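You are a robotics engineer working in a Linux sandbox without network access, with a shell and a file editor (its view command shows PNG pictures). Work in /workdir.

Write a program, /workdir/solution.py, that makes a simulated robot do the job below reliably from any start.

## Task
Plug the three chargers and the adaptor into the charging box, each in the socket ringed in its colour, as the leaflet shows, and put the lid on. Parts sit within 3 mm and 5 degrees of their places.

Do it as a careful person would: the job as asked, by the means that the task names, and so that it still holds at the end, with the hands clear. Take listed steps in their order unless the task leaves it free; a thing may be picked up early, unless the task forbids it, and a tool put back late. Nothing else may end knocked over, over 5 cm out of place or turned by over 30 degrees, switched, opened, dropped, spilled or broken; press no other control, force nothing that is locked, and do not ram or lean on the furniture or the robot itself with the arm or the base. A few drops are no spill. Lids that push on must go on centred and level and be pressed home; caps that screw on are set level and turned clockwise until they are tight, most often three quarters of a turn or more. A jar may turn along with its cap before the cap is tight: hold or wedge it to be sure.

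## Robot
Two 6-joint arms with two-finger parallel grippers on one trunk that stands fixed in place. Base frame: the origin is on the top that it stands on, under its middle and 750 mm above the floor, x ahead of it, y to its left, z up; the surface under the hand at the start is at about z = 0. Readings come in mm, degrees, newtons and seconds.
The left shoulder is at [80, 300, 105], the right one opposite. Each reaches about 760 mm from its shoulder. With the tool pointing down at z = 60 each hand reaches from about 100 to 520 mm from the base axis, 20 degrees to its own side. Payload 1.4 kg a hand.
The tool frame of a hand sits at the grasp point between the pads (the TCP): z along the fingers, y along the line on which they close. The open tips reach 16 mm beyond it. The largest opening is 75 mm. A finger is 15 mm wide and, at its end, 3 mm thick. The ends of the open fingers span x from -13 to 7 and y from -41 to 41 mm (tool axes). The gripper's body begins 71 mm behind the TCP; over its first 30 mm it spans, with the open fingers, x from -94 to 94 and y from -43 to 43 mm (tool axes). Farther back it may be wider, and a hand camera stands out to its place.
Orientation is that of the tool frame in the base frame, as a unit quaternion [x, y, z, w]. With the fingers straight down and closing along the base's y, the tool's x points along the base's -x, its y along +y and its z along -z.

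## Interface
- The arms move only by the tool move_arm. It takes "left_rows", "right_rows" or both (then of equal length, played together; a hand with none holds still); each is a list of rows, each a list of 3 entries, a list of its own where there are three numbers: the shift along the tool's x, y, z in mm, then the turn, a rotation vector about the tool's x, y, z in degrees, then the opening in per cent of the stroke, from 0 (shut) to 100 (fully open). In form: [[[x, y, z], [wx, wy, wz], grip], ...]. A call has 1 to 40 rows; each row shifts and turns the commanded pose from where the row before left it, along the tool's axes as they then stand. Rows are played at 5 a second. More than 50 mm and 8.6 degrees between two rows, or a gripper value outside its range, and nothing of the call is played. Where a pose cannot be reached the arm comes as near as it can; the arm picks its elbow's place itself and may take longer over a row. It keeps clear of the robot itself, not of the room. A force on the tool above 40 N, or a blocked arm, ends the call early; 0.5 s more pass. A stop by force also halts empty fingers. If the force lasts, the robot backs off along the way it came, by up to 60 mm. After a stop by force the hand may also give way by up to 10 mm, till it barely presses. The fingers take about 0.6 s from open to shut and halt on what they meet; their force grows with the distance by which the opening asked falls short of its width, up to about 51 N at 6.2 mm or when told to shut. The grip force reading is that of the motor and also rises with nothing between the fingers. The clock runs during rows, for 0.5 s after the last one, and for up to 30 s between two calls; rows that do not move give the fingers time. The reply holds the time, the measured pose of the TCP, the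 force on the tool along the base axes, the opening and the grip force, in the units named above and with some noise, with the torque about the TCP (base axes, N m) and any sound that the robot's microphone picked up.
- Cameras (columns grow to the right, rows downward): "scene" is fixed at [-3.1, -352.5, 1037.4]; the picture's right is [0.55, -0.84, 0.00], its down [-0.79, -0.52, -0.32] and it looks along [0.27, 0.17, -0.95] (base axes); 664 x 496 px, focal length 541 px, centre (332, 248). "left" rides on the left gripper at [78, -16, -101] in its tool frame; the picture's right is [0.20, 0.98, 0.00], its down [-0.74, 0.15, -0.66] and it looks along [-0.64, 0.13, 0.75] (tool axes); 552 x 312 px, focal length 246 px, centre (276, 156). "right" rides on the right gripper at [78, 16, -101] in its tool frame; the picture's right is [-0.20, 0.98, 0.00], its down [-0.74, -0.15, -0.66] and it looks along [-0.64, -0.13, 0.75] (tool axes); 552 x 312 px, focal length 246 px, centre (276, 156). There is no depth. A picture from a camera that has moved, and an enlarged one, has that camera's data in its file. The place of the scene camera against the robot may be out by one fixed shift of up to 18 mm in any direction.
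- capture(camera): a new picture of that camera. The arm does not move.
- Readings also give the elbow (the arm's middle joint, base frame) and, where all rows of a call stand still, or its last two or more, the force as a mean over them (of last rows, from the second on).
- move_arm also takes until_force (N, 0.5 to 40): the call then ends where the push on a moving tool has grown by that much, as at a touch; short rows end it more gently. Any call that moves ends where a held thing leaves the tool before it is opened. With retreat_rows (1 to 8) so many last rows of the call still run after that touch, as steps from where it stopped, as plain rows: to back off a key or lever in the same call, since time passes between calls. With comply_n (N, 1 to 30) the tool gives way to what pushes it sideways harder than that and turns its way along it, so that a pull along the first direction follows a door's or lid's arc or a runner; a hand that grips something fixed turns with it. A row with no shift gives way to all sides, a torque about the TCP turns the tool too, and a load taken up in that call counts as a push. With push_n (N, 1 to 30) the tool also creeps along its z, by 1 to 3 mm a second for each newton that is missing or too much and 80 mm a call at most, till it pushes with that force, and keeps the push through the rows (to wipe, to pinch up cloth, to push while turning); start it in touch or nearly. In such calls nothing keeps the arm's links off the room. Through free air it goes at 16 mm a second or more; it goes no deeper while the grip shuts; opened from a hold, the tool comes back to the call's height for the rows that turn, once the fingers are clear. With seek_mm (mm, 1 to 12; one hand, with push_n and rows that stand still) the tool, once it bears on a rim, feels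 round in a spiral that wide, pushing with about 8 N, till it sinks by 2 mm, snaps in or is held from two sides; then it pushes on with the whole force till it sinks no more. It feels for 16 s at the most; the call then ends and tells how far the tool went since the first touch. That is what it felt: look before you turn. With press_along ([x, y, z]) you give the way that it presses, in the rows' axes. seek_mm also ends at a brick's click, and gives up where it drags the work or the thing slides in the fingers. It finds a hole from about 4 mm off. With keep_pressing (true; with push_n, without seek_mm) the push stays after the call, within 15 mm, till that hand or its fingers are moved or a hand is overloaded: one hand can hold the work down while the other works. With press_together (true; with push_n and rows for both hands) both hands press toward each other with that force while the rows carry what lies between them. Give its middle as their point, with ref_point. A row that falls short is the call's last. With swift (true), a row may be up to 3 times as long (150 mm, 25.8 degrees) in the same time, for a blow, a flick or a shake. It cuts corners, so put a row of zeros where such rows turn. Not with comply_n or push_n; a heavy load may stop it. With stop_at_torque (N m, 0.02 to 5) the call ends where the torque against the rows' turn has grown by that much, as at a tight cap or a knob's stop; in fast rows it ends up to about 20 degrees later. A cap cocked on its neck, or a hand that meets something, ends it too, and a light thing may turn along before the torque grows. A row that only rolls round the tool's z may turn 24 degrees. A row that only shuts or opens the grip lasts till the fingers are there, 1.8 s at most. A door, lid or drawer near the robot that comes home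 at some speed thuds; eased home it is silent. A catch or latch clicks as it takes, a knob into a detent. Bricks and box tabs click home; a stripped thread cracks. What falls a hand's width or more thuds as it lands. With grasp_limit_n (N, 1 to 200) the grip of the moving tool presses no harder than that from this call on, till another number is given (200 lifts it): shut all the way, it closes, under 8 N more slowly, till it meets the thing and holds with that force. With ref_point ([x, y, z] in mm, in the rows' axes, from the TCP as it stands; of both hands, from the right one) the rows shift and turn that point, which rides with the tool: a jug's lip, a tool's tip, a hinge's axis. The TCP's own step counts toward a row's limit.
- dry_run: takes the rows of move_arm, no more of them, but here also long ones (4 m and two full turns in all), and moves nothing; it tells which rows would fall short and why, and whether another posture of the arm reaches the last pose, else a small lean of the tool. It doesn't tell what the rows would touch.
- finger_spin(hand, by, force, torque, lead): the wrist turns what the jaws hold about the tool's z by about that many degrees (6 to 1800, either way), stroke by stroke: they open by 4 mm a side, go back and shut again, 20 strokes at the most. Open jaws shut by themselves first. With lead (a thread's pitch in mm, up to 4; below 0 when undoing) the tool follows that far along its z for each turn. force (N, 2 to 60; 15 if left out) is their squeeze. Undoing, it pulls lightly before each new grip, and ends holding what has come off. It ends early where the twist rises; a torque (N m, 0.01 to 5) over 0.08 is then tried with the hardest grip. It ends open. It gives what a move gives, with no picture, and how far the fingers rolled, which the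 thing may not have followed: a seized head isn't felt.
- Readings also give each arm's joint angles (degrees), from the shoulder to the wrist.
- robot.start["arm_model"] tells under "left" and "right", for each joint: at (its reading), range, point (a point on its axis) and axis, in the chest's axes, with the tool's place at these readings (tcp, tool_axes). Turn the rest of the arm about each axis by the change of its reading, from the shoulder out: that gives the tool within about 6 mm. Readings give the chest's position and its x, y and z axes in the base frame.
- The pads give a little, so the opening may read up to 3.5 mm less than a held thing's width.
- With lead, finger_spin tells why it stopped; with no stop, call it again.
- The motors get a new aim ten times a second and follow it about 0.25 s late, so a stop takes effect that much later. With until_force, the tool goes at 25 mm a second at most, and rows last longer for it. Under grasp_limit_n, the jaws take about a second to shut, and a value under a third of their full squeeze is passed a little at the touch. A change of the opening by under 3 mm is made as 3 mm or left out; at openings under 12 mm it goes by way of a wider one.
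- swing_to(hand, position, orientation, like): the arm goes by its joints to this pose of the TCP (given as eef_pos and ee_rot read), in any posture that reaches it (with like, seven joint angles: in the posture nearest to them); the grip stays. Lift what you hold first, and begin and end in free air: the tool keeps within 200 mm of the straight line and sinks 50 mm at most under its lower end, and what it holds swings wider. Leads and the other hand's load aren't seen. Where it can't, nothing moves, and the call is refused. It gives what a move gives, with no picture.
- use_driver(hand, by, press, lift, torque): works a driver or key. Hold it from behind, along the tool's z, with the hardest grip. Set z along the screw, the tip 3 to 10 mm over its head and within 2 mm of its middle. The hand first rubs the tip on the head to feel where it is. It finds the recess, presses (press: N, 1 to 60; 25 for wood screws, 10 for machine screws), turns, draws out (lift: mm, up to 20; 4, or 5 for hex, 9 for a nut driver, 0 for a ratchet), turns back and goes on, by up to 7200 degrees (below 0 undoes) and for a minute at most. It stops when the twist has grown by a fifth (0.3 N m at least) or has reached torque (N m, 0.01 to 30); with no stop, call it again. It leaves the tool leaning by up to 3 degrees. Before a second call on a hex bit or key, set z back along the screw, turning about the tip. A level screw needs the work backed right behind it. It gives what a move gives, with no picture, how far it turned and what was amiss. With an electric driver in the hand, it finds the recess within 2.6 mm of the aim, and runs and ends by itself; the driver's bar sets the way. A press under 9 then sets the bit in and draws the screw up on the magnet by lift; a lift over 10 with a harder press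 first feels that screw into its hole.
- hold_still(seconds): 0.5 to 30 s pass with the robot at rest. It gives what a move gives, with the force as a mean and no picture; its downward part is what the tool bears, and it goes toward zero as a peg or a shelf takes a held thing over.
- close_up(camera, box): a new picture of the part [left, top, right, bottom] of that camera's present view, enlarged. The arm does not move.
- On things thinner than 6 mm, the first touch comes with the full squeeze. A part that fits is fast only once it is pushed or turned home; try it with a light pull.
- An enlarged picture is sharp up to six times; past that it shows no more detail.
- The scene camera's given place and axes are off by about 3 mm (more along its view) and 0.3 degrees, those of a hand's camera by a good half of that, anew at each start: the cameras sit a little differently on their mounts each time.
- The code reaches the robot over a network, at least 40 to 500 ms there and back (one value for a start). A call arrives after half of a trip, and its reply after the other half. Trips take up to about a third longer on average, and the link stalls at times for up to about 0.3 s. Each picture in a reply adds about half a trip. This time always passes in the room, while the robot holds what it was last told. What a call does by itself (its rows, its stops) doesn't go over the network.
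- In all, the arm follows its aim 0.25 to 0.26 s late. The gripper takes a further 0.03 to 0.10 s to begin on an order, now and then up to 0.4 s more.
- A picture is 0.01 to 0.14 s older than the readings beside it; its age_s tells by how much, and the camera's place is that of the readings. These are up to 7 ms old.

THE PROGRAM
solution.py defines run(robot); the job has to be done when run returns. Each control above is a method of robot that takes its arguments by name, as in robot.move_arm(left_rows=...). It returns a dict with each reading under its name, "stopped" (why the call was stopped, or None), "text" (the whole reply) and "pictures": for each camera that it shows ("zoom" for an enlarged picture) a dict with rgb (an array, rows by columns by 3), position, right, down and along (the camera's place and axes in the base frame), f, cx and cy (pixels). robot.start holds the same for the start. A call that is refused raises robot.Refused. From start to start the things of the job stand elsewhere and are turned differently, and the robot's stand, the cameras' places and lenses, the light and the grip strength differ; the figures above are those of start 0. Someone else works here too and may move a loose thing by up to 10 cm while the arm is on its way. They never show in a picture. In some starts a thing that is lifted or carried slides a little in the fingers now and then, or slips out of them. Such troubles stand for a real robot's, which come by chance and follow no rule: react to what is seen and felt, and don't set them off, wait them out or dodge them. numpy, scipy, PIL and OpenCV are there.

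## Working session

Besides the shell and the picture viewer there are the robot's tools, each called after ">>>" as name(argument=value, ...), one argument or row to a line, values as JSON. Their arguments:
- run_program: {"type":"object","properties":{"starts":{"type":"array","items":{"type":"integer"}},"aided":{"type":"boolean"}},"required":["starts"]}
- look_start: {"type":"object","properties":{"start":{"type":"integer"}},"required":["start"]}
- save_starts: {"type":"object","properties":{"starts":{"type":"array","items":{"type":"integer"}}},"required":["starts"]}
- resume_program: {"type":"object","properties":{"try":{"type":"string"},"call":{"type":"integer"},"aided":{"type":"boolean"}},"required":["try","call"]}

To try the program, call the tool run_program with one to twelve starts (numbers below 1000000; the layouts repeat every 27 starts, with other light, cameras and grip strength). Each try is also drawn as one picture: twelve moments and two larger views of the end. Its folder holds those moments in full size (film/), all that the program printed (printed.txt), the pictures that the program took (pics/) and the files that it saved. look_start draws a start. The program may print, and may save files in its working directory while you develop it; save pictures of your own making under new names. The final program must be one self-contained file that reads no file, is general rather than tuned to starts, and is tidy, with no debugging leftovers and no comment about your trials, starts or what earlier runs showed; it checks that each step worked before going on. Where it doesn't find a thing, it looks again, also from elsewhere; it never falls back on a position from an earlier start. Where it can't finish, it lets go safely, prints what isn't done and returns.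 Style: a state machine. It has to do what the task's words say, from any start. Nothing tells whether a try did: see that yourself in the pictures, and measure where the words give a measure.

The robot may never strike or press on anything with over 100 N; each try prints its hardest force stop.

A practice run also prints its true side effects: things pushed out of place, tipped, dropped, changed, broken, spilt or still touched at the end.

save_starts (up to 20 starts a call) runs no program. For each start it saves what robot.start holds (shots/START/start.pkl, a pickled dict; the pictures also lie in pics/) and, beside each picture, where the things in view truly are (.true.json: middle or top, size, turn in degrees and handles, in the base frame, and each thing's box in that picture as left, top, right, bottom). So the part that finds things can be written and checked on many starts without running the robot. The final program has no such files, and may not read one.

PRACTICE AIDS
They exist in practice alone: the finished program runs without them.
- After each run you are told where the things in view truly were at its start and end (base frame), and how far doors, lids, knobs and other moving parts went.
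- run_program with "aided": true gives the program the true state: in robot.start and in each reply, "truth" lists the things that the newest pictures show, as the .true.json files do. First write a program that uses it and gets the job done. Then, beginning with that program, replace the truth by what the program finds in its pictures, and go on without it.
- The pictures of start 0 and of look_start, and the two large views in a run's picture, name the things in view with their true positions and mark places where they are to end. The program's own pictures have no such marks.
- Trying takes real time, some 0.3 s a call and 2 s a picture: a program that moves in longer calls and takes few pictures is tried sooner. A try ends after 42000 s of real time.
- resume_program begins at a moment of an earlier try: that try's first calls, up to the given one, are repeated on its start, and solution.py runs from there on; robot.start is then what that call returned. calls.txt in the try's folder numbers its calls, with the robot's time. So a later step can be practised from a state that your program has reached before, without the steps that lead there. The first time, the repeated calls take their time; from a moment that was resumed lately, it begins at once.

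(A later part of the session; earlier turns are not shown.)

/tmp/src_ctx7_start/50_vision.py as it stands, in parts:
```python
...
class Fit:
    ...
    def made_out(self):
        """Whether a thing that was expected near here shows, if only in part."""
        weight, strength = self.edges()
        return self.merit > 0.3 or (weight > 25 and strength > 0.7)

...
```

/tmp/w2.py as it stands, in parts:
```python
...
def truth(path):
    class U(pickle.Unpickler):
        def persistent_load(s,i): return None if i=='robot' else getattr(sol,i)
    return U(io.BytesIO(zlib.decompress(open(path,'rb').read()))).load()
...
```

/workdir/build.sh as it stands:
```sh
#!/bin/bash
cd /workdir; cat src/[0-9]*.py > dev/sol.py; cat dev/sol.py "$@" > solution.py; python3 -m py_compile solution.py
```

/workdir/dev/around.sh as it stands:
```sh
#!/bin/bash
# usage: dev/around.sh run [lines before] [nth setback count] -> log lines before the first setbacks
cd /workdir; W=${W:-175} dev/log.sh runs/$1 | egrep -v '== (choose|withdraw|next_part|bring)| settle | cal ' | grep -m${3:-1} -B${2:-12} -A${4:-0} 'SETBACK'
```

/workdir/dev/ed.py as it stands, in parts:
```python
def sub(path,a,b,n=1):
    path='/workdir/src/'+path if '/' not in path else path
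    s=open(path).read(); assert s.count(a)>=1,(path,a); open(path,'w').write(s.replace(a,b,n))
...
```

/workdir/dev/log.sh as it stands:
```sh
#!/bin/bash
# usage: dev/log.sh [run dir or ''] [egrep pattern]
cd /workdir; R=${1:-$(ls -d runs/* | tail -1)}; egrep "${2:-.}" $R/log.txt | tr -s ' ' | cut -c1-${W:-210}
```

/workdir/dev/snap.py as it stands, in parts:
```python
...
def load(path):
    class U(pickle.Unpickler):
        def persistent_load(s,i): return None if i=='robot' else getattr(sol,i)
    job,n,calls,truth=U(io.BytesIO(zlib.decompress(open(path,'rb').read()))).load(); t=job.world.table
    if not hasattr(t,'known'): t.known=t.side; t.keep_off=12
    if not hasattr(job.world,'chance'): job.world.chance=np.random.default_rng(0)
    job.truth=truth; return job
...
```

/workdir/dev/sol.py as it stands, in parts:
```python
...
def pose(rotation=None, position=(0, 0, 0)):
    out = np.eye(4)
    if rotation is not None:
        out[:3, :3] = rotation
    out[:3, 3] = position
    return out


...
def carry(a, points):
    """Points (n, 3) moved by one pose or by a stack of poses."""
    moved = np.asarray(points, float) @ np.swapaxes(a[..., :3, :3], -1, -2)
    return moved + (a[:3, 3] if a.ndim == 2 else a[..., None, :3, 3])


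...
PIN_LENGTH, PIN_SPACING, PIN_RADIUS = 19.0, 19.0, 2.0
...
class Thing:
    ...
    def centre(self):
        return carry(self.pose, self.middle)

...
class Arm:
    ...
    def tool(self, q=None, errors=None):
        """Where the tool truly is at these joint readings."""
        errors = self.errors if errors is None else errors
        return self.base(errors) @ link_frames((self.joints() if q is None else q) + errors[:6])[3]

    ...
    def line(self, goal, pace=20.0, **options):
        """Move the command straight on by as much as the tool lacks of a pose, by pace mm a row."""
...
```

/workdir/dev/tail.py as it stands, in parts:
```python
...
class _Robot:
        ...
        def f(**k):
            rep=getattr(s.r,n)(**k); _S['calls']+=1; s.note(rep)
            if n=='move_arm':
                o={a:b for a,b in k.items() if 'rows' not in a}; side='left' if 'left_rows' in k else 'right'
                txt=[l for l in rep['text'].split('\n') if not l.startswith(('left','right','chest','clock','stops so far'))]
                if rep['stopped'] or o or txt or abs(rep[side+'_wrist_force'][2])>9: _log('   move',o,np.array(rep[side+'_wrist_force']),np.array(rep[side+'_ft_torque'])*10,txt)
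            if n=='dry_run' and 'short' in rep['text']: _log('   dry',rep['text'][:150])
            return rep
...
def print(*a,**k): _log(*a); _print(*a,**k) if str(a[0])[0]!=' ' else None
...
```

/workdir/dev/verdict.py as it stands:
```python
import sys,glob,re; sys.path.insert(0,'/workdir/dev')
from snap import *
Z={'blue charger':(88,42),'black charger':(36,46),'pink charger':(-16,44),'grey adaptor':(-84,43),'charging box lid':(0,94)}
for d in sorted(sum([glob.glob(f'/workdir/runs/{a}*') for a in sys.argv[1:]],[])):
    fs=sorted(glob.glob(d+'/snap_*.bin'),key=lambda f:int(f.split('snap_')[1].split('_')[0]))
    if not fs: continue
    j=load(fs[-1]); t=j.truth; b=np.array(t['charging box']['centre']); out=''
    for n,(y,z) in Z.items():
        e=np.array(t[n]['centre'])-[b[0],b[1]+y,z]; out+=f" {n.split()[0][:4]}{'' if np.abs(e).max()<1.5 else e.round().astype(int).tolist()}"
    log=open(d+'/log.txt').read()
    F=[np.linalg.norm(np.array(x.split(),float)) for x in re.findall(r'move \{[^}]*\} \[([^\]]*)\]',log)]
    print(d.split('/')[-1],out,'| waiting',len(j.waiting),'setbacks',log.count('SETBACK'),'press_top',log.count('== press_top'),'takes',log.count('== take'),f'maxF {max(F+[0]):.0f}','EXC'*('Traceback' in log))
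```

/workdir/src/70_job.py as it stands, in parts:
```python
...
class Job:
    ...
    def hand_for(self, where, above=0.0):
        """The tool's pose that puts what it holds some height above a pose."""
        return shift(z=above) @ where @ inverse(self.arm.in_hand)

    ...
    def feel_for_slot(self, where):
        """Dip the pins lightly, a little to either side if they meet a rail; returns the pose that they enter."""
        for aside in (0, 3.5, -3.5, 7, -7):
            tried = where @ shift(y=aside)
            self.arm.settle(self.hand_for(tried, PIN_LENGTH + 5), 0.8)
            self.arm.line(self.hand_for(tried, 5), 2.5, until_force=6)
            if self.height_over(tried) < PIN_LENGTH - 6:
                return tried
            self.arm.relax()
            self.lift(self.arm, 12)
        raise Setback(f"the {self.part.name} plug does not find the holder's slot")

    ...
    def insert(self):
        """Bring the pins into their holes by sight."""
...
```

```bash
cd /workdir && python3 - <<'E'
import sys; sys.path.insert(0,'/workdir/dev')
from ed import *
sub('70_job.py','''            self.arm.line(self.hand_for(tried, 5), 2.5, until_force=6)
''','''            for height in (PIN_LENGTH - 4, 7):  # the first step takes up the joints' friction
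                if self.arm.line(self.hand_for(tried, height), 2.5, until_force=6):
                    break
''')
sub('50_vision.py','(weight > 25 and strength > 0.7)','(weight > 25 and strength > 0.57)')
E
for r in 15 1 7 10; do echo "== $r"; grep -A16 "left the tool; the commanded pose is now the measured one'" runs/038_start$r/log.txt | grep -v "settle\|== choose\|withdraw\|move {\| cal " | tr -s ' ' | cut -c1-150 | grep -v "err \[ *-\?[0-9]\{3\}"; done; python3 dev/mont.py view/a.png 3 0.6 runs/038_start8/f380_fit_holder.jpg runs/038_start8/f399_fit_holder.jpg  runs/038_start8/f478_fit_holder.jpg
```

```text
== 15
[47] !! SETBACK the left arm was stopped in row 9 (left hand): the held thing left the tool; the commanded pose is now the measured one
[49] !! SETBACK the blue part has slipped out
[54] == survey t=106 real=129
[58] identify blue m0.75 sh1.00 st0.90 li0.84 ha0.03 pin48/0.79 moved [-3. -0.6 5.1] [-0.4 0.2 -1.1] err [ 3.5 0.3 -3.7]
[58] == inspect t=112 real=136
[60] fit box m0.66 sh0.68 st0.87 li0.88 moved [0.1 9.3 5.1] [ 1.9 -1.5 1.4] err [0.4 9.1 5.1]
[63] fit box m0.72 sh0.84 st0.84 li0.96 moved [-2.7 5.3 4.6] [ 0.6 0.5 -0.2] err [-2.4 5. 4.6]
[65] fit box m0.66 sh0.70 st0.82 li0.97 moved [0.7 1.8 1.8] [ 0.4 0.5 -0.2] err [1. 1.5 1.8]
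[67] fit box m0.77 sh0.87 st0.88 li0.94 moved [-0.2 1.5 0.8] [0.2 0.2 0.1] err [0.1 1.2 0.8]
--
[406] !! SETBACK the right arm was stopped in row 21 (right hand): the held thing left the tool; the commanded pose is now the measured one
[410] !! SETBACK the grey part has slipped out
[415] == survey t=686 real=692
[419] identify grey m0.58 sh0.95 st0.83 li0.75 ha0.03 pin48/0.82 moved [-1.2 -0.8 2.4] [ 3.6 -1.6 1.3] err [ 1. -1.8 -2.2]
[419] == inspect t=690 real=704
[422] fit holder m0.44 sh0.25 st0.89 li0.79 moved [11.7 1. -1.5] [ 0. -0.2 -0.8] err [ 9.3 -1.9 -1.5]
[423] identify grey m0.79 sh1.00 st0.88 li0.99 ha0.14 pin48/0.81 moved [-0.1 -0.5 -0.1] [-0.1 -0.5 0.3] err [-3. -2.8 -2.4]
[424] == take grey right w66 tilt 36 q[ 8. 25. 24. 72. 14. 20.] t=704 real=724
[427] fit grey m0.69 sh1.00 st0.79 li0.99 ha0.19 pin48/0.61 moved [ 0. -0.6 0.9] [0. 0. 0.5] err [-2.9 -3.3 -1.5]
== 1
[370] !! SETBACK the right arm was stopped in row 6 (right hand): the held thing left the tool; the commanded pose is now the measured one
[374] !! SETBACK the grey part has slipped out
[379] == survey t=684 real=624
[383] identify grey m0.55 sh0.73 st0.85 li0.65 ha0.02 pin0/0.00 moved [-0.8 0.8 2. ] [ 0.5 -0. 0.9] err [1.4 0.2 0.7]
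[388] == inspect t=688 real=648
[391] fit holder m0.41 sh0.41 st0.80 li0.63 moved [ 0.5 2. -0.3] [-0. -0.1 0.2] err [-0.7 -0.5 1.8]
[392] identify grey m0.71 sh0.62 st0.92 li0.98 ha0.08 pin0/0.00 moved [-0. -0.2 0.9] [-0.1 0. -0.3] err [-0.2 0.2 -0.2]
== 7
[240] !! SETBACK the right arm was stopped in row 10 (right hand): the held thing left the tool; the commanded pose is now the measured one
[244] !! SETBACK the black part has slipped out
[249] == survey t=346 real=363
[255] identify black m0.27 sh0.95 st0.58 li0.89 ha0.42 pin39/0.63 moved [-1.4 -1.2 2.2] [ 0. -0. 0.5] err [ 27.5 619. -4.1]
[256] identify black m0.52 sh0.98 st0.83 li0.85 ha0.35 pin48/0.86 moved [-1.2 0. 4.5] [-0.8 0.4 1.5] err [ 0.4 0.9 -3.8]
[258] identify black m-0.07 sh0.39 st0.55 li0.83 ha0.46 pin0/0.00 moved [ 2.1 1.9 -1. ] [ -1.6 -10.8 -0.4] err [ 4.2 263.7 -3. ]
[258] == inspect t=351 real=387
[261] fit holder m0.63 sh0.42 st0.91 li0.98 moved [-0.3 0.3 -1.7] [ 0.4 -0.1 0.1] err [-0.3 1.5 -1. ]
[262] identify black m0.67 sh1.00 st0.89 li0.97 ha0.62 pin48/0.81 moved [-0.4 0.1 -1.8] [-0. -0. -1.] err [-0.7 1.1 -2.1]
== 10
[368] !! SETBACK the left arm was stopped in row 5 (left hand): the held thing left the tool; the commanded pose is now the measured one
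[370] !! SETBACK the grey part has slipped out
[375] == survey t=616 real=580
[379] identify grey m0.71 sh0.73 st0.85 li0.98 ha0.02 pin0/0.00 moved [ 0.2 -0.3 -2.5] [-0.2 0. 0. ] err [-0.5 0.7 1.8]
[379] == inspect t=624 real=587
[382] fit holder m0.61 sh0.74 st0.87 li0.71 moved [ 0.7 0.9 -0.4] [ 0.1 -0. 0. ] err [ 0.7 -0.3 1.5]
[383] identify grey m0.78 sh0.71 st0.94 li0.99 ha0.04 pin0/0.00 moved [ 0.1 -0.3 -0.1] [-0.3 -0.1 -0.6] err [ 0.4 -0.1 0.7]
[384] == take grey left w40 tilt -26 q[-67. 48. -40. 67. 23. -62.] t=634 real=597
[387] fit grey m0.74 sh0.78 st0.91 li0.92 ha0.02 pin9/0.58 moved [-2.3 -1.3 0.5] [-0.5 -0. -0.3] err [-1.8 -1.4 1.2]
```

View /workdir/view/a.png

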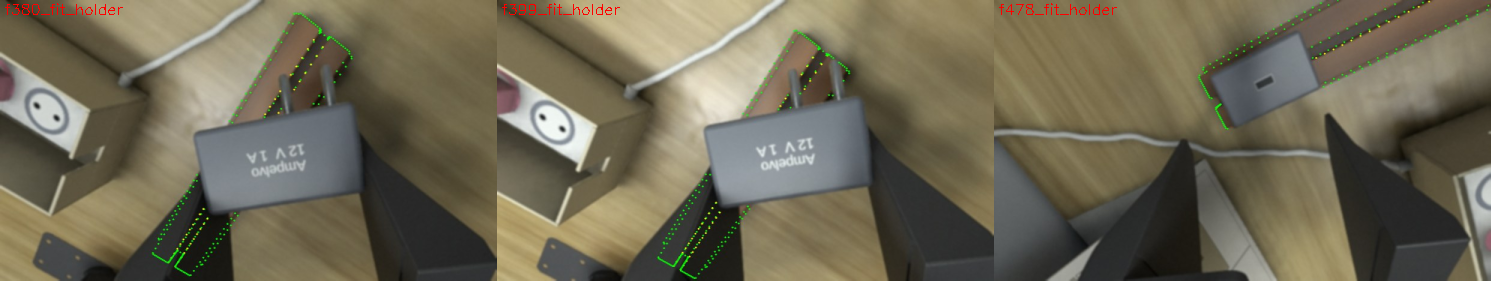

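```bash
cd /workdir && ./build.sh dev/tail.py && cat > dev/slips.py <<'E'
import sys,glob,re; sys.path.insert(0,'/workdir/dev')
from snap import *
N={'blue':'blue charger','black':'black charger','pink':'pink charger','grey':'grey adaptor','lid':'charging box lid'}
for d in sorted(sum([glob.glob(f'/workdir/runs/{a}*') for a in sys.argv[1:]],[])):
    try: log=open(d+'/log.txt').read()
    except: continue
    for m in re.finditer(r'\[(\d+)\] !! SETBACK.*left the tool',log):
        n=int(m[1]); j=load(f'{d}/snap_{n:03d}_withdraw.bin'); a=j.arm; p=a.held
        at=a.tool()@a.in_hand
        later=sorted([f for f in glob.glob(d+'/snap_*_inspect.bin') if int(f.split('snap_')[1].split('_')[0])>n],key=lambda f:int(f.split('snap_')[1].split('_')[0]))
        t=load(later[0]).truth[N[p.name]] if later else {}
        print(d.split('/')[-1],p.name,'from',p.centre().round(),'at',carry(at,p.middle).round(),'ends',t.get('centre'),t.get('tilt'),'box',j.world.box.pose[:2,3].round())
E
python3 dev/slips.py 027 031 037 038
```

```text
027_start0 blue from [ 457. -413.   45.] at [ 462. -412.  167.] ends [444.0, -319.0, 17.0] 90 box [ 270. -119.]
031_start0 pink from [  63. -116.   14.] at [  64. -119.   44.] ends [70.0, -114.0, 14.0] 90 box [ 269. -118.]
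037_start15 black from [ 184. -207.   17.] at [ 182. -209.   45.] ends [184.0, -215.0, 17.0] 90 box [270.  78.]
038_start1 grey from [ 447. -253.   45.] at [ 443. -253.  135.] ends [458.0, -252.0, 36.0] 0 box [269. -19.]
038_start10 grey from [ 305. -149.   48.] at [ 304. -149.   87.] ends [303.0, -150.0, 36.0] 0 box [270.  81.]
038_start15 blue from [383. 129.  13.] at [440. 178.  49.] ends [421.0, 178.0, 13.0] 90 box [270.  80.]
038_start15 grey from [ 301. -261.   19.] at [ 218. -226.   83.] ends [224.0, -217.0, 23.0] 90 box [271.  79.]
038_start7 black from [ 308. -153.   47.] at [310. -73. 160.] ends [307.0, -81.0, 17.0] 90 box [268.  82.]
```

>>> run_program(
  starts=[6,12,14,17,18,19,20,21,22,23,24,25],
  aided=true,
)

```text
start 6: the program ran to its end; ended at 730 s after 448 calls; force stops 0; side effects: none; picture: runs/039_start6/film.png
truly, at the start (base frame, mm): blue charger middle [87.0, -126.0, 13.0], turned 46.0 degrees; black charger middle [416.0, 168.0, 17.0], turned -13.0 degrees; pink charger middle [407.0, -3.0, 14.0], turned 151.0 degrees; grey adaptor middle [235.0, -277.0, 20.0], turned 101.0 degrees; charging box lid middle [331.0, 326.0, 18.0], turned -10.0 degrees; battery cover middle [350.0, 450.0, 8.0], turned -105.0 degrees; charger holder middle [320.0, -155.0, 14.0], turned -90.0 degrees; charging box cord middle [543.0, -148.0, 21.0]; leaflet middle [589.0, 130.0, 133.0], turned -88.0 degrees; charging box middle [270.0, 80.0, 41.0], turned -90.0 degrees; camera body middle [337.0, 534.0, 18.0], turned -78.0 degrees; charging box plug middle [687.0, -220.0, 160.0], turned -90.0 degrees; steel thumb nut middle [225.0, 550.0, 8.0], turned 90.0 degrees; leaflet middle [559.0, 690.0, 133.0], turned -90.0 degrees
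truly, at the end (base frame, mm): charging box lid middle [269.0, 80.0, 94.0], turned -90.0 degrees; camera battery middle [230.0, 460.0, 14.0], turned -15.0 degrees; steel thumb nut middle [225.0, 550.0, 8.0], turned 90.0 degrees; battery cover middle [350.0, 450.0, 8.0], turned -105.0 degrees; camera body middle [337.0, 534.0, 18.0], turned -78.0 degrees; charger holder middle [320.0, -151.0, 14.0], turned -91.0 degrees; charging box cord middle [543.0, -148.0, 21.0]; wrist cuff middle [235.0, 840.0, 44.0], turned -82.0 degrees; charging box middle [270.0, 80.0, 41.0], turned -90.0 degrees; leaflet middle [559.0, 690.0, 133.0], turned -90.0 degrees

start 12: the program ran to its end; ended at 1059 s after 540 calls; force stops 0; side effects: none; picture: runs/039_start12/film.png
truly, at the start (base frame, mm): blue charger middle [88.0, 44.0, 13.0], turned -5.0 degrees; black charger middle [132.0, 131.0, 17.0], turned -66.0 degrees; pink charger middle [57.0, -86.0, 14.0], turned 63.0 degrees; grey adaptor middle [430.0, 107.0, 20.0], turned 133.0 degrees; charging box lid middle [319.0, 330.0, 18.0], turned -1.0 degrees; battery cover middle [350.0, 450.0, 8.0], turned -105.0 degrees; charger holder middle [320.0, -155.0, 14.0], turned -90.0 degrees; charging box cord middle [543.0, -148.0, 21.0]; leaflet middle [598.0, 145.0, 133.0], turned -90.0 degrees; charging box middle [270.0, 80.0, 41.0], turned -90.0 degrees; camera body middle [337.0, 534.0, 18.0], turned -78.0 degrees; charging box plug middle [687.0, -220.0, 160.0], turned -90.0 degrees; steel thumb nut middle [225.0, 550.0, 8.0], turned 90.0 degrees; leaflet middle [559.0, 690.0, 133.0], turned -90.0 degrees
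truly, at the end (base frame, mm): charging box lid middle [269.0, 80.0, 94.0], turned -90.0 degrees; camera battery middle [230.0, 460.0, 14.0], turned -15.0 degrees; steel thumb nut middle [225.0, 550.0, 8.0], turned 90.0 degrees; battery cover middle [350.0, 450.0, 8.0], turned -105.0 degrees; camera body middle [337.0, 534.0, 18.0], turned -78.0 degrees; charger holder middle [320.0, -151.0, 14.0], turned -91.0 degrees; charging box cord middle [543.0, -148.0, 21.0]; charging box middle [270.0, 80.0, 41.0], turned -90.0 degrees; leaflet middle [559.0, 690.0, 133.0], turned -90.0 degrees

start 14: the program ran to its end; ended at 735 s after 443 calls; force stops 0; side effects: none; picture: runs/039_start14/film.png
truly, at the start (base frame, mm): blue charger middle [392.0, -413.0, 13.0], turned 135.0 degrees; black charger middle [134.0, -435.0, 17.0], turned -40.0 degrees; pink charger middle [385.0, -309.0, 14.0], turned -105.0 degrees; grey adaptor middle [132.0, -647.0, 25.0], turned 58.0 degrees; charging box lid middle [245.0, -87.0, 18.0], turned -12.0 degrees; leaflet middle [559.0, 290.0, 133.0], turned -90.0 degrees; charging box middle [270.0, -320.0, 41.0], turned -90.0 degrees; leaflet middle [598.0, -290.0, 133.0], turned -90.0 degrees; camera body middle [337.0, 134.0, 18.0], turned -78.0 degrees; camera bracket middle [356.0, 488.0, 9.0], turned -96.0 degrees; wrist cuff middle [235.0, 440.0, 44.0], turned -82.0 degrees; steel thumb nut middle [225.0, 150.0, 8.0], turned 90.0 degrees; battery cover middle [350.0, 50.0, 8.0], turned -105.0 degrees; camera battery middle [230.0, 60.0, 14.0], turned -15.0 degrees; charging box cord middle [543.0, -548.0, 21.0]; charger holder middle [259.0, -585.0, 14.0], turned -89.0 degrees
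truly, at the end (base frame, mm): charging box lid middle [270.0, -319.0, 94.0], turned -90.0 degrees; wrist cuff middle [235.0, 440.0, 44.0], turned -82.0 degrees; charging box middle [270.0, -320.0, 41.0], turned -90.0 degrees; marker block middle [240.0, 535.0, 16.0], turned -100.0 degrees; camera bracket middle [356.0, 488.0, 9.0], turned -96.0 degrees; charger holder middle [260.0, -588.0, 14.0], turned -89.0 degrees; steel thumb nut middle [225.0, 150.0, 8.0], turned 90.0 degrees; leaflet middle [598.0, -290.0, 133.0], turned -90.0 degrees; charging box cord middle [543.0, -548.0, 21.0]; camera body middle [337.0, 134.0, 18.0], turned -78.0 degrees; leaflet middle [559.0, 290.0, 133.0], turned -90.0 degrees; camera battery middle [230.0, 60.0, 14.0], turned -15.0 degrees

start 17: the program ran to its end; ended at 929 s after 472 calls; force stops 0; side effects: none; picture: runs/039_start17/film.png
truly, at the start (base frame, mm): blue charger middle [209.0, -100.0, 13.0], turned -108.0 degrees; black charger middle [124.0, -87.0, 17.0], turned 118.0 degrees; pink charger middle [111.0, 54.0, 14.0], turned 112.0 degrees; grey adaptor middle [275.0, -280.0, 20.0], turned -180.0 degrees; charging box lid middle [273.0, 310.0, 18.0], turned 4.0 degrees; charger holder middle [320.0, -155.0, 14.0], turned -90.0 degrees; battery cover middle [350.0, 450.0, 8.0], turned -105.0 degrees; charging box cord middle [543.0, -148.0, 21.0]; leaflet middle [577.0, 127.0, 133.0], turned -91.0 degrees; charging box middle [270.0, 80.0, 41.0], turned -90.0 degrees; camera body middle [337.0, 534.0, 18.0], turned -78.0 degrees; charging box plug middle [687.0, -220.0, 160.0], turned -90.0 degrees; leaflet middle [559.0, 690.0, 133.0], turned -90.0 degrees
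truly, at the end (base frame, mm): charging box lid middle [270.0, 79.0, 94.0], turned -90.0 degrees; camera battery middle [230.0, 460.0, 14.0], turned -15.0 degrees; steel thumb nut middle [225.0, 550.0, 8.0], turned 90.0 degrees; camera body middle [337.0, 534.0, 18.0], turned -78.0 degrees; battery cover middle [350.0, 450.0, 8.0], turned -105.0 degrees; charger holder middle [320.0, -150.0, 14.0], turned -90.0 degrees; charging box cord middle [543.0, -148.0, 21.0]; charging box middle [270.0, 80.0, 41.0], turned -90.0 degrees; leaflet middle [559.0, 690.0, 133.0], turned -90.0 degrees
setback inspect the lid part is not where it was;

start 18: the program ran to its end; ended at 498 s after 305 calls; force stops 0; side effects: none; picture: runs/039_start18/film.png
truly, at the start (base frame, mm): blue charger middle [101.0, -568.0, 13.0], turned -95.0 degrees; black charger middle [52.0, -450.0, 17.0], turned -11.0 degrees; pink charger middle [434.0, -409.0, 14.0], turned 73.0 degrees; grey adaptor middle [363.0, -668.0, 20.0], turned 153.0 degrees; charging box lid middle [282.0, -77.0, 18.0], turned 12.0 degrees; leaflet middle [559.0, 290.0, 133.0], turned -90.0 degrees; charging box middle [270.0, -320.0, 41.0], turned -90.0 degrees; camera body middle [337.0, 134.0, 18.0], turned -78.0 degrees; leaflet middle [601.0, -295.0, 133.0], turned -90.0 degrees; camera bracket middle [356.0, 488.0, 9.0], turned -96.0 degrees; steel thumb nut middle [225.0, 150.0, 8.0], turned 90.0 degrees; battery cover middle [350.0, 50.0, 8.0], turned -105.0 degrees; charger holder middle [320.0, -555.0, 14.0], turned -90.0 degrees; camera battery middle [230.0, 60.0, 14.0], turned -15.0 degrees; charging box cord middle [543.0, -548.0, 21.0]; charging box plug middle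 [687.0, -620.0, 160.0], turned -90.0 degrees
truly, at the end (base frame, mm): blue charger middle [270.0, -232.0, 42.0], turned 90.0 degrees; black charger middle [270.0, -284.0, 46.0], turned 90.0 degrees; pink charger middle [436.0, -409.0, 14.0], turned 73.0 degrees; grey adaptor middle [363.0, -668.0, 20.0], turned 153.0 degrees; charging box lid middle [282.0, -77.0, 18.0], turned 12.0 degrees; wrist cuff middle [235.0, 440.0, 44.0], turned -82.0 degrees; charging box middle [270.0, -320.0, 41.0], turned -90.0 degrees; camera bracket middle [356.0, 488.0, 9.0], turned -96.0 degrees; charger holder middle [320.0, -554.0, 14.0], turned -90.0 degrees; steel thumb nut middle [225.0, 150.0, 8.0], turned 90.0 degrees; leaflet middle [601.0, -295.0, 133.0], turned -90.0 degrees; charging box cord middle [543.0, -548.0, 21.0]; camera body middle [337.0, 134.0, 18.0], turned -78.0 degrees; leaflet middle [559.0, 290.0, 133.0], turned -90.0 degrees; camera battery middle [230.0, 60.0, 14.0], turned -15.0 degrees
setback take the right arm was stopped in row 5 (right hand): the held thing left the tool; the commanded pose is now the measured one; setback withdraw the blue part has slipped out; setback bring there is no place to take the pink part to; setback bring there is no place to take the pink part to; setback bring there is no place to take the pink part to; setback bring there is no place to take the pink part to; setback bring there is no place to take the pink part to; setback bring there is no place to take the pink part to; setback bring there is no place to take the pink part to; setback bring there is no place to take the pink part to; setback bring there is no place to take the pink part to; setback bring there is no place to take the pink part to; setback bring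 there is no place to take the pink part to; setback bring there is no place to take the pink part to; setback bring there is no place to take the pink part to; setback bring there is no place to take the pink part to; setback bring there is no place to take the pink part to; Giving up: there is no place to take the pink part to.
Not done: the pink part, the grey part, the lid part.

start 19: the program ran to its end; ended at 801 s after 473 calls; force stops 0; side effects: none; picture: runs/039_start19/film.png
truly, at the start (base frame, mm): blue charger middle [152.0, -176.0, 13.0], turned 6.0 degrees; black charger middle [358.0, -482.0, 17.0], turned 82.0 degrees; pink charger middle [157.0, -472.0, 14.0], turned 177.0 degrees; grey adaptor middle [432.0, -13.0, 20.0], turned 118.0 degrees; charging box lid middle [330.0, 119.0, 18.0], turned -2.0 degrees; camera body middle [337.0, 334.0, 18.0], turned -78.0 degrees; battery cover middle [350.0, 250.0, 8.0], turned -105.0 degrees; charger holder middle [320.0, -355.0, 14.0], turned -90.0 degrees; charging box cord middle [543.0, -348.0, 21.0]; camera battery middle [230.0, 260.0, 14.0], turned -15.0 degrees; steel thumb nut middle [225.0, 350.0, 8.0], turned 90.0 degrees; charging box middle [270.0, -120.0, 41.0], turned -90.0 degrees; leaflet middle [559.0, 490.0, 133.0], turned -90.0 degrees; leaflet middle [598.0, -68.0, 133.0], turned -91.0 degrees; charging box plug middle [687.0, -420.0, 160.0], turned -90.0 degrees
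truly, at the end (base frame, mm): charging box lid middle [270.0, -121.0, 94.0], turned -90.0 degrees; charger holder middle [320.0, -356.0, 14.0], turned -90.0 degrees; steel thumb nut middle [225.0, 350.0, 8.0], turned 90.0 degrees; camera body middle [337.0, 334.0, 18.0], turned -78.0 degrees; camera battery middle [230.0, 260.0, 14.0], turned -15.0 degrees; battery cover middle [350.0, 250.0, 8.0], turned -105.0 degrees; charging box middle [270.0, -120.0, 41.0], turned -90.0 degrees; charging box cord middle [543.0, -348.0, 21.0]; leaflet middle [559.0, 490.0, 133.0], turned -90.0 degrees; charging box plug middle [687.0, -420.0, 160.0], turned -90.0 degrees

start 20: the program ran to its end; ended at 1776 s after 851 calls; force stops 0; side effects: none; picture: runs/039_start20/film.png
truly, at the start (base frame, mm): blue charger middle [417.0, -1.0, 13.0], turned 74.0 degrees; black charger middle [142.0, 38.0, 17.0], turned 88.0 degrees; pink charger middle [285.0, -95.0, 14.0], turned -121.0 degrees; grey adaptor middle [239.0, -277.0, 20.0], turned 41.0 degrees; charging box lid middle [251.0, 300.0, 18.0], turned -2.0 degrees; battery cover middle [350.0, 450.0, 8.0], turned -105.0 degrees; charger holder middle [320.0, -155.0, 14.0], turned -90.0 degrees; charging box cord middle [543.0, -148.0, 21.0]; leaflet middle [593.0, 139.0, 133.0], turned -91.0 degrees; camera battery middle [230.0, 460.0, 14.0], turned -15.0 degrees; charging box middle [270.0, 80.0, 41.0], turned -90.0 degrees; camera body middle [337.0, 534.0, 18.0], turned -78.0 degrees; leaflet middle [559.0, 690.0, 133.0], turned -90.0 degrees
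truly, at the end (base frame, mm): blue charger middle [270.0, 168.0, 42.0], turned -90.0 degrees; charging box lid middle [269.0, 80.0, 94.0], turned -90.0 degrees; camera battery middle [230.0, 460.0, 14.0], turned -15.0 degrees; battery cover middle [350.0, 450.0, 8.0], turned -105.0 degrees; camera body middle [337.0, 534.0, 18.0], turned -78.0 degrees; charger holder middle [320.0, -153.0, 14.0], turned -90.0 degrees; charging box cord middle [543.0, -148.0, 21.0]; charging box middle [270.0, 80.0, 41.0], turned -90.0 degrees; leaflet middle [559.0, 690.0, 133.0], turned -90.0 degrees
setback inspect the black part is not where it was; setback inspect the black part is not where it was; setback scout not found: black; setback set_down the right arm was stopped in row 16 (right hand): the held thing left the tool; the commanded pose is now the measured one; setback withdraw the black part has slipped out;

start 21: the program ran to its end; ended at 739 s after 451 calls; force stops 0; side effects: none; picture: runs/039_start21/film.png
truly, at the start (base frame, mm): blue charger middle [352.0, -146.0, 13.0], turned -140.0 degrees; black charger middle [48.0, -480.0, 17.0], turned -124.0 degrees; pink charger middle [321.0, -455.0, 37.0], turned -180.0 degrees; grey adaptor middle [83.0, -152.0, 20.0], turned -7.0 degrees; charging box lid middle [233.0, 47.0, 18.0], turned -179.0 degrees; leaflet middle [509.0, 390.0, 133.0], turned -90.0 degrees; camera body middle [287.0, 234.0, 18.0], turned -78.0 degrees; leaflet middle [536.0, -161.0, 133.0], turned -86.0 degrees; battery cover middle [300.0, 150.0, 8.0], turned -105.0 degrees; charging box cord middle [493.0, -448.0, 21.0]; charging box middle [220.0, -220.0, 41.0], turned -90.0 degrees; charger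 holder middle [270.0, -455.0, 14.0], turned -90.0 degrees; steel thumb nut middle [175.0, 250.0, 8.0], turned 90.0 degrees; camera battery middle [180.0, 160.0, 14.0], turned -15.0 degrees; camera bracket middle [306.0, 588.0, 9.0], turned -96.0 degrees; wrist cuff middle [185.0, 540.0, 44.0], turned -82.0 degrees
truly, at the end (base frame, mm): charging box lid middle [220.0, -220.0, 94.0], turned -90.0 degrees; wrist cuff middle [185.0, 540.0, 44.0], turned -82.0 degrees; charger holder middle [270.0, -453.0, 14.0], turned -89.0 degrees; charging box middle [220.0, -220.0, 41.0], turned -90.0 degrees; camera bracket middle [306.0, 588.0, 9.0], turned -96.0 degrees; steel thumb nut middle [175.0, 250.0, 8.0], turned 90.0 degrees; camera body middle [287.0, 234.0, 18.0], turned -78.0 degrees; charging box cord middle [493.0, -448.0, 21.0]; leaflet middle [509.0, 390.0, 133.0], turned -90.0 degrees; camera battery middle [180.0, 160.0, 14.0], turned -15.0 degrees; battery cover middle [300.0, 150.0, 8.0], turned -105.0 degrees; leaflet middle [536.0, -161.0, 133.0], turned -86.0 degrees

start 22: the program ran to its end; ended at 562 s after 341 calls; force stops 0; side effects: none; picture: runs/039_start22/film.png
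truly, at the start (base frame, mm): blue charger middle [432.0, -545.0, 35.0], turned 179.0 degrees; black charger middle [29.0, -533.0, 17.0], turned -6.0 degrees; pink charger middle [438.0, -226.0, 14.0], turned -161.0 degrees; grey adaptor middle [390.0, -642.0, 20.0], turned -162.0 degrees; charging box lid middle [238.0, -79.0, 18.0], turned 13.0 degrees; leaflet middle [559.0, 290.0, 133.0], turned -90.0 degrees; charger holder middle [316.0, -543.0, 14.0], turned -91.0 degrees; camera body middle [337.0, 134.0, 18.0], turned -78.0 degrees; camera bracket middle [356.0, 488.0, 9.0], turned -96.0 degrees; wrist cuff middle [235.0, 440.0, 44.0], turned -82.0 degrees; steel thumb nut middle [225.0, 150.0, 8.0], turned 90.0 degrees; battery cover middle [350.0, 50.0, 8.0], turned -105.0 degrees; camera battery middle [230.0, 60.0, 14.0], turned -15.0 degrees; charging box middle [270.0, -320.0, 41.0], turned -90.0 degrees; charging box cord middle [543.0, -548.0, 21.0]
truly, at the end (base frame, mm): charging box lid middle [269.0, -321.0, 94.0], turned 90.0 degrees; wrist cuff middle [235.0, 440.0, 44.0], turned -82.0 degrees; charging box middle [270.0, -320.0, 41.0], turned -90.0 degrees; marker block middle [240.0, 535.0, 16.0], turned -100.0 degrees; camera bracket middle [356.0, 488.0, 9.0], turned -96.0 degrees; charger holder middle [317.0, -546.0, 14.0], turned -91.0 degrees; steel thumb nut middle [225.0, 150.0, 8.0], turned 90.0 degrees; leaflet middle [599.0, -286.0, 133.0], turned -89.0 degrees; charging box cord middle [543.0, -548.0, 21.0]; camera body middle [337.0, 134.0, 18.0], turned -78.0 degrees; leaflet middle [559.0, 290.0, 133.0], turned -90.0 degrees; camera battery middle [230.0, 60.0, 14.0], turned -15.0 degrees

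start 23: the program ran to its end; ended at 1991 s after 753 calls; force stops 0; side effects: none; picture: runs/039_start23/film.png
truly, at the start (base frame, mm): blue charger middle [417.0, 45.0, 13.0], turned -18.0 degrees; black charger middle [127.0, -140.0, 17.0], turned -96.0 degrees; pink charger middle [154.0, 14.0, 14.0], turned 148.0 degrees; grey adaptor middle [235.0, -257.0, 20.0], turned -4.0 degrees; charging box lid middle [319.0, 337.0, 18.0], turned 2.0 degrees; battery cover middle [350.0, 450.0, 8.0], turned -105.0 degrees; charger holder middle [320.0, -155.0, 14.0], turned -90.0 degrees; charging box cord middle [543.0, -148.0, 21.0]; leaflet middle [590.0, 118.0, 133.0], turned -93.0 degrees; charging box middle [270.0, 80.0, 41.0], turned -90.0 degrees; camera body middle [337.0, 534.0, 18.0], turned -78.0 degrees; charging box plug middle [687.0, -220.0, 160.0], turned -90.0 degrees; leaflet middle [559.0, 690.0, 133.0], turned -90.0 degrees
truly, at the end (base frame, mm): 
setback take the fingers met something at the blue part; setback insert the right arm stays short of its aim; setback set_down the left arm was stopped in row 10 (left hand): the held thing left the tool; the commanded pose is now the measured one; setback withdraw the pink part has slipped out; setback choose the pink part cannot be taken where it lies; setback scout not found: pink; setback choose the pink part cannot be taken where it lies; setback scout not found: pink; setback choose the pink part cannot be taken where it lies; setback choose the pink part cannot be taken where it lies; setback scout not found: pink; setback choose the pink part cannot be taken where it lies; setback choose the pink part cannot be taken where it lies; setback scout not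 found: pink; setback choose the pink part cannot be taken where it lies; setback scout not found: pink; setback inspect neither arm can take the pink part; Giving up: neither arm can take the pink part.
Not done: the pink part, the grey part, the lid part.

start 24: the program ran to its end; ended at 311 s after 125 calls; force stops 0; side effects: none; picture: runs/039_start24/film.png
truly, at the start (base frame, mm): blue charger middle [404.0, -4.0, 13.0], turned 81.0 degrees; black charger middle [123.0, 54.0, 17.0], turned -157.0 degrees; pink charger middle [38.0, -126.0, 14.0], turned -3.0 degrees; grey adaptor middle [275.0, -258.0, 20.0], turned 45.0 degrees; charging box lid middle [307.0, 341.0, 18.0], turned -5.0 degrees; battery cover middle [350.0, 450.0, 8.0], turned -105.0 degrees; charger holder middle [320.0, -155.0, 14.0], turned -90.0 degrees; leaflet middle [599.0, 200.0, 133.0], turned -91.0 degrees; charging box cord middle [543.0, -148.0, 21.0]; camera battery middle [230.0, 460.0, 14.0], turned -15.0 degrees; charging box middle [270.0, 80.0, 41.0], turned -90.0 degrees; camera body middle [337.0, 534.0, 18.0], turned -78.0 degrees; charging box plug middle [687.0, -220.0, 160.0], turned -90.0 degrees; steel thumb nut middle [225.0, 550.0, 8.0], turned 90.0 degrees; leaflet middle [559.0, 690.0, 133.0], turned -90.0 degrees
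truly, at the end (base frame, mm): blue charger middle [402.0, -8.0, 13.0], turned 91.0 degrees; black charger middle [123.0, 54.0, 17.0], turned -157.0 degrees; pink charger middle [38.0, -126.0, 14.0], turned -3.0 degrees; grey adaptor middle [275.0, -258.0, 20.0], turned 45.0 degrees; charging box lid middle [307.0, 341.0, 18.0], turned -5.0 degrees; camera battery middle [230.0, 460.0, 14.0], turned -15.0 degrees; battery cover middle [350.0, 450.0, 8.0], turned -105.0 degrees; camera body middle [337.0, 534.0, 18.0], turned -78.0 degrees; charger holder middle [320.0, -155.0, 14.0], turned -90.0 degrees; charging box cord middle [543.0, -148.0, 21.0]; charging box middle [270.0, 80.0, 41.0], turned -90.0 degrees; charging box plug middle [687.0, -220.0, 160.0], turned -90.0 degrees
setback bring there is no place to take the blue part to; setback bring there is no place to take the blue part to; setback bring there is no place to take the blue part to; setback bring there is no place to take the blue part to; setback bring there is no place to take the blue part to; setback bring there is no place to take the blue part to; setback bring there is no place to take the blue part to; setback bring there is no place to take the blue part to; setback bring there is no place to take the blue part to; setback bring there is no place to take the blue part to; setback bring there is no place to take the blue part to; setback bring there is no place to take the blue part to; setback bring there is no place to take the blue part to; setback bring there is no place to take the blue part to; setback bring there is no place to take the blue part to; Giving up: there is no place to take the blue part to.
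Not done: the blue part, the black part, the pink part, the grey part, the lid part.

start 25: the program ran to its end; ended at 1140 s after 749 calls; force stops 0; side effects: cb box was pushed out of place; picture: runs/039_start25/film.png
truly, at the start (base frame, mm): blue charger middle [125.0, -120.0, 13.0], turned -175.0 degrees; black charger middle [294.0, -309.0, 17.0], turned 51.0 degrees; pink charger middle [316.0, 162.0, 14.0], turned 10.0 degrees; grey adaptor middle [356.0, -1.0, 20.0], turned 56.0 degrees; charging box lid middle [255.0, 279.0, 18.0], turned -1.0 degrees; charging box cord middle [493.0, -198.0, 21.0]; battery cover middle [300.0, 400.0, 8.0], turned -105.0 degrees; charger holder middle [261.0, -197.0, 14.0], turned -87.0 degrees; camera body middle [287.0, 484.0, 18.0], turned -78.0 degrees; leaflet middle [542.0, 90.0, 133.0], turned -89.0 degrees; camera battery middle [180.0, 410.0, 14.0], turned -15.0 degrees; steel thumb nut middle [175.0, 500.0, 8.0], turned 90.0 degrees; charging box middle [220.0, 30.0, 41.0], turned -90.0 degrees; leaflet middle [509.0, 640.0, 133.0], turned -90.0 degrees
truly, at the end (base frame, mm): charging box lid middle [230.0, -22.0, 94.0], turned -105.0 degrees; camera battery middle [180.0, 410.0, 14.0], turned -15.0 degrees; steel thumb nut middle [175.0, 500.0, 8.0], turned 90.0 degrees; camera body middle [287.0, 484.0, 18.0], turned -78.0 degrees; battery cover middle [300.0, 400.0, 8.0], turned -105.0 degrees; charger holder middle [259.0, -214.0, 14.0], turned -93.0 degrees; charging box cord middle [486.0, -220.0, 21.0]; leaflet middle [509.0, 640.0, 133.0], turned -90.0 degrees; charging box middle [230.0, -22.0, 41.0], turned -105.0 degrees; charging box plug middle [637.0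, -270.0, 160.0], turned -90.0 degrees
setback insert the box part is not where it was; setback set_down the grey plug does not find the holder's slot; setback set_down the grey plug does not find the holder's slot; setback set_down the grey plug does not find the holder's slot; setback take the right arm was stopped in row 5 (right hand): the held thing left the tool; the commanded pose is now the measured one; setback withdraw the grey part has slipped out;
```

```bash
cd /workdir
python3 dev/verdict.py 039; python3 dev/slips.py 039; dev/around.sh 039_start18 8 3 | tail -9; dev/around.sh 039_start24 10;  dev/around.sh 039_start25 22
```

```text
039_start12  blue blac pink grey char | waiting 0 setbacks 0 press_top 1 takes 13 maxF 33 
039_start14  blue blac pink grey char | waiting 0 setbacks 0 press_top 0 takes 12 maxF 22 
039_start17  blue blac pink grey char | waiting 0 setbacks 1 press_top 0 takes 12 maxF 21 
039_start18  blue blac pink[166, -73, -30] grey[93, -264, -23] char[12, 243, -76] | waiting 3 setbacks 17 press_top 0 takes 6 maxF 20 
039_start19  blue blac pink grey char | waiting 0 setbacks 0 press_top 0 takes 12 maxF 22 
039_start20  blue blac pink grey char | waiting 0 setbacks 5 press_top 0 takes 15 maxF 30 
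039_start21  blue blac pink grey char | waiting 0 setbacks 0 press_top 0 takes 11 maxF 23 
039_start22  blue blac pink grey char | waiting 0 setbacks 0 press_top 0 takes 8 maxF 22 
039_start23  blue blac pink[-133, -39, -9] grey[-35, -253, -23] char[49, 257, -76] | waiting 3 setbacks 17 press_top 0 takes 7 maxF 20 
039_start24  blue[132, -176, -29] blac[-147, -62, -29] pink[-232, -190, -30] grey[5, -254, -23] char[37, 261, -76] | waiting 5 setbacks 15 press_top 0 takes 1 maxF 4 
039_start25  blue[23, -3, 0] blac[9, -1, 1] pink[-4, 0, 0] grey[-22, 3, 0] char | waiting 0 setbacks 6 press_top 0 takes 15 maxF 28 
039_start6  blue blac pink grey char | waiting 0 setbacks 0 press_top 0 takes 10 maxF 23 
039_start18 blue from [  92. -570.   16.] at [  93. -572.   47.] ends [97.0, -569.0, 13.0] 90 box [ 270. -320.]
039_start20 black from [119.  61.  18.] at [190.  -5. 132.] ends [92.0, 6.0, 17.0] 90 box [272.  79.]
039_start23 pink from [170.  77.  14.] at [182.  89. 135.] ends [137.0, 25.0, 35.0] 161 box [269.  80.]
039_start25 grey from [ 367. -222.   45.] at [ 367. -224.   75.] ends [365.0, -220.0, 36.0] 0 box [230. -22.]
[208] fit black m0.54 sh0.69 st0.90 li0.98 ha0.88 pin0/0.00 moved [ 0.3 0.1 -1.5] [-0.1 1. -0.1] err [ 2.8 -0.1 -1.3]
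[208] == inspect t=300 real=396
[211] identify pink m0.83 sh1.00 st0.94 li0.99 ha0.20 pin48/0.92 moved [ 0. -0.2 1.1] [-0.2 0.1 -0.4] err [ 0.9 -0.6 0.8]
[212] == take pink right w36 tilt -12 q[-16. 29. 0. 49. -2. 5.] t=309 real=407
[215] fit pink m0.75 sh0.99 st0.87 li0.95 ha0.15 pin48/0.85 moved [3.2 0.8 1.5] [ 0.1 -0.2 -0.1] err [4.1 0.1 2.4]
[218] move {'until_force': 14} [0.3 0.4 1.2] [ 0.1 0.2 -0.4] []
[219] fit pink m0.75 sh0.99 st0.86 li0.96 ha0.15 pin48/0.83 moved [-0.6 0.7 -0.2] [ 0.2 -0. -0.1] err [3.4 0.8 2.2]
[224] held pink m0.69 sh0.89 st0.82 li0.90 ha0.00 pin48/0.79 moved [-0.2 -1. -0.5] [ 0.7 -0.1 0.3] err [3.6 0.9 1.9] true [431.0, -409.0, 44.0] 90
[224] !! SETBACK there is no place to take the pink part to
[24] fit box m0.75 sh0.84 st0.89 li0.93 moved [ 1.8 0.1 -0.1] [ 0.1 0. -0.2] err [ 1.5 -0.5 -0.1]
[26] fit box m0.74 sh0.83 st0.88 li0.93 moved [ 0.6 1.9 -1. ] [-0.1 -0.2 0.1] err [ 0.3 1.3 -1. ]
[28] fit box m0.77 sh0.88 st0.89 li0.94 moved [0.1 1. 0.8] [ 0.1 -0.4 0.1] err [-0.2 0.4 0.8]
[28] errors [-0.9 -0.1 0.2 2.8 2.3 -2. ] [10.1 -2.1 -1.2] [-0.5 0.1 -0. ] [-0.3 -0.4 0.4] res [1.5 0.3]
[31] identify blue m0.81 sh1.00 st0.95 li0.86 ha0.06 pin48/0.88 moved [-0. -0.2 -1.1] [-0.5 0.2 -2.1] err [ 0.1 -2.8 -0.8]
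[32] == take blue right w34 tilt -8 q[ 40. 46. -29. 65. -9. 50.] t=67 real=118
[35] fit blue m0.76 sh0.99 st0.89 li0.87 ha0.04 pin48/0.80 moved [-0.1 1.8 -0.1] [0.3 0.1 0.1] err [-0. -1. -0.9]
[38] move {'until_force': 14} [0.8 0.1 0.3] [-0.1 -0.5 0.2] []
[39] fit blue m0.76 sh0.97 st0.89 li0.88 ha0.05 pin48/0.75 moved [-0.4 0.2 0.7] [ 0.1 0. -0.6] err [-0.4 -0.9 -0.2]
[44] held blue m0.75 sh0.97 st0.87 li0.88 ha0.00 pin48/0.71 moved [ 1. -0.1 0.8] [0.3 0.1 0. ] err [-1.4 -0.1 -0.1] true [403.0, -6.0, 46.0] 90
[44] !! SETBACK there is no place to take the blue part to
[330] == set_down holder [ 317. -211. 30.] tilt -57 q[-55. 32. 6. -1. -31. 23.] t=543 real=687
[332] fit holder m0.63 sh0.74 st0.87 li0.76 moved [ 0.3 2.6 -2.3] [ 0.5 -0.4 0.1] err [-0.4 0.1 0.7]
[334] held pink m0.76 sh0.95 st0.86 li0.92 ha0.00 pin48/0.81 moved [ 0. -0.3 0. ] [-0. 0.4 0.6] err [-2.4 -3.6 3.3] true [323.0, -206.0, 76.0] 2
[335] fit holder m0.49 sh0.26 st0.90 li0.95 moved [-2.4 -4. 2.7] [ 0.1 -0.1 -0.2] err [-2.8 -4. 3.4]
[340] move {'until_force': 6} [-0.2 0.8 0.7] [0.3 0.5 0.4] []
[341] move {'until_force': 6} [0.3 2.3 1.9] [-0.1 0.4 -0.1] []
[348] move {'until_force': 6} [0.5 0.6 1.4] [ 0.2 0. -0.1] []
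[349] move {'until_force': 6} [ 0.2 -0.5 0. ] [ 0.6 0.5 -0.3] []
[350] move {'until_force': 8} [-0.7 0.1 3.2] [0.8 0.3 0. ] []
[353] == inspect t=584 real=726
[357] fit holder m0.49 sh0.61 st0.81 li0.66 moved [-0.6 0.5 -2.2] [ 0. -0.2 0.2] err [-3.4 -3.4 1.2]
[358] identify pink m0.65 sh0.68 st0.95 li0.91 ha0.43 pin0/0.00 moved [ 0. -0.1 -0.8] [-0.2 -0.2 1. ] err [-2.4 -3. 0.5]
[359] == take pink right w36 tilt -13 q[ 19. 0. 28. 57. 13. -69.] t=600 real=739
[362] fit pink m0.60 sh0.62 st0.85 li0.94 ha0.24 pin0/0.00 moved [ 0.5 -0.4 -0.8] [ 0. 0. -0.2] err [-1.9 -3.5 -0.3]
[364] move {'until_force': 14} [0.3 0.1 0.4] [-0.5 0.3 -0.1] []
[365] fit pink m0.60 sh0.57 st0.86 li0.94 ha0.22 pin0/0.00 moved [-0.1 0.4 -0.2] [-0. -0. -0.] err [-2. -3. -0.5]
[369] held pink m0.22 sh0.64 st0.41 li0.85 ha0.00 pin7/0.00 moved [-0.9 -1.8 -2.4] [-0.1 0.2 0.1] err [-2.3 -5.2 3.4] true [314.0, -211.0, 59.0] 1
[369] held pink m0.49 sh0.66 st0.66 li0.91 ha0.00 pin11/0.04 moved [-0.9 0.3 -5.5] [-0.7 0.1 0.1] err [-2.3 -2.9 0.2] true [314.0, -211.0, 59.0] 1
[370] == insert socket [220. 14. 35.] tilt -15 q[ 64. 16. 6. 60. -14. 64.] t=613 real=750
[372] held pink m0.67 sh0.64 st0.86 li0.93 ha0.00 pin8/0.35 moved [-0.2 0.1 -1.2] [ 0.1 -0.2 0.1] err [0.2 0.6 0.8] true [222.0, 14.0, 121.0] 1
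[372] fit box m-0.10 sh0.40 st0.17 li0.49 moved [-0.9 2.9 0.1] [ 0.2 0. -0.1] err [-11.2 55.3 0.3]
[372] fit box m-0.08 sh0.41 st0.19 li0.48 moved [-0.1 2.3 0.1] [-0. -0. 0.2] err [-10.3 54.8 0.4]
[372] !! SETBACK the box part is not where it was
```

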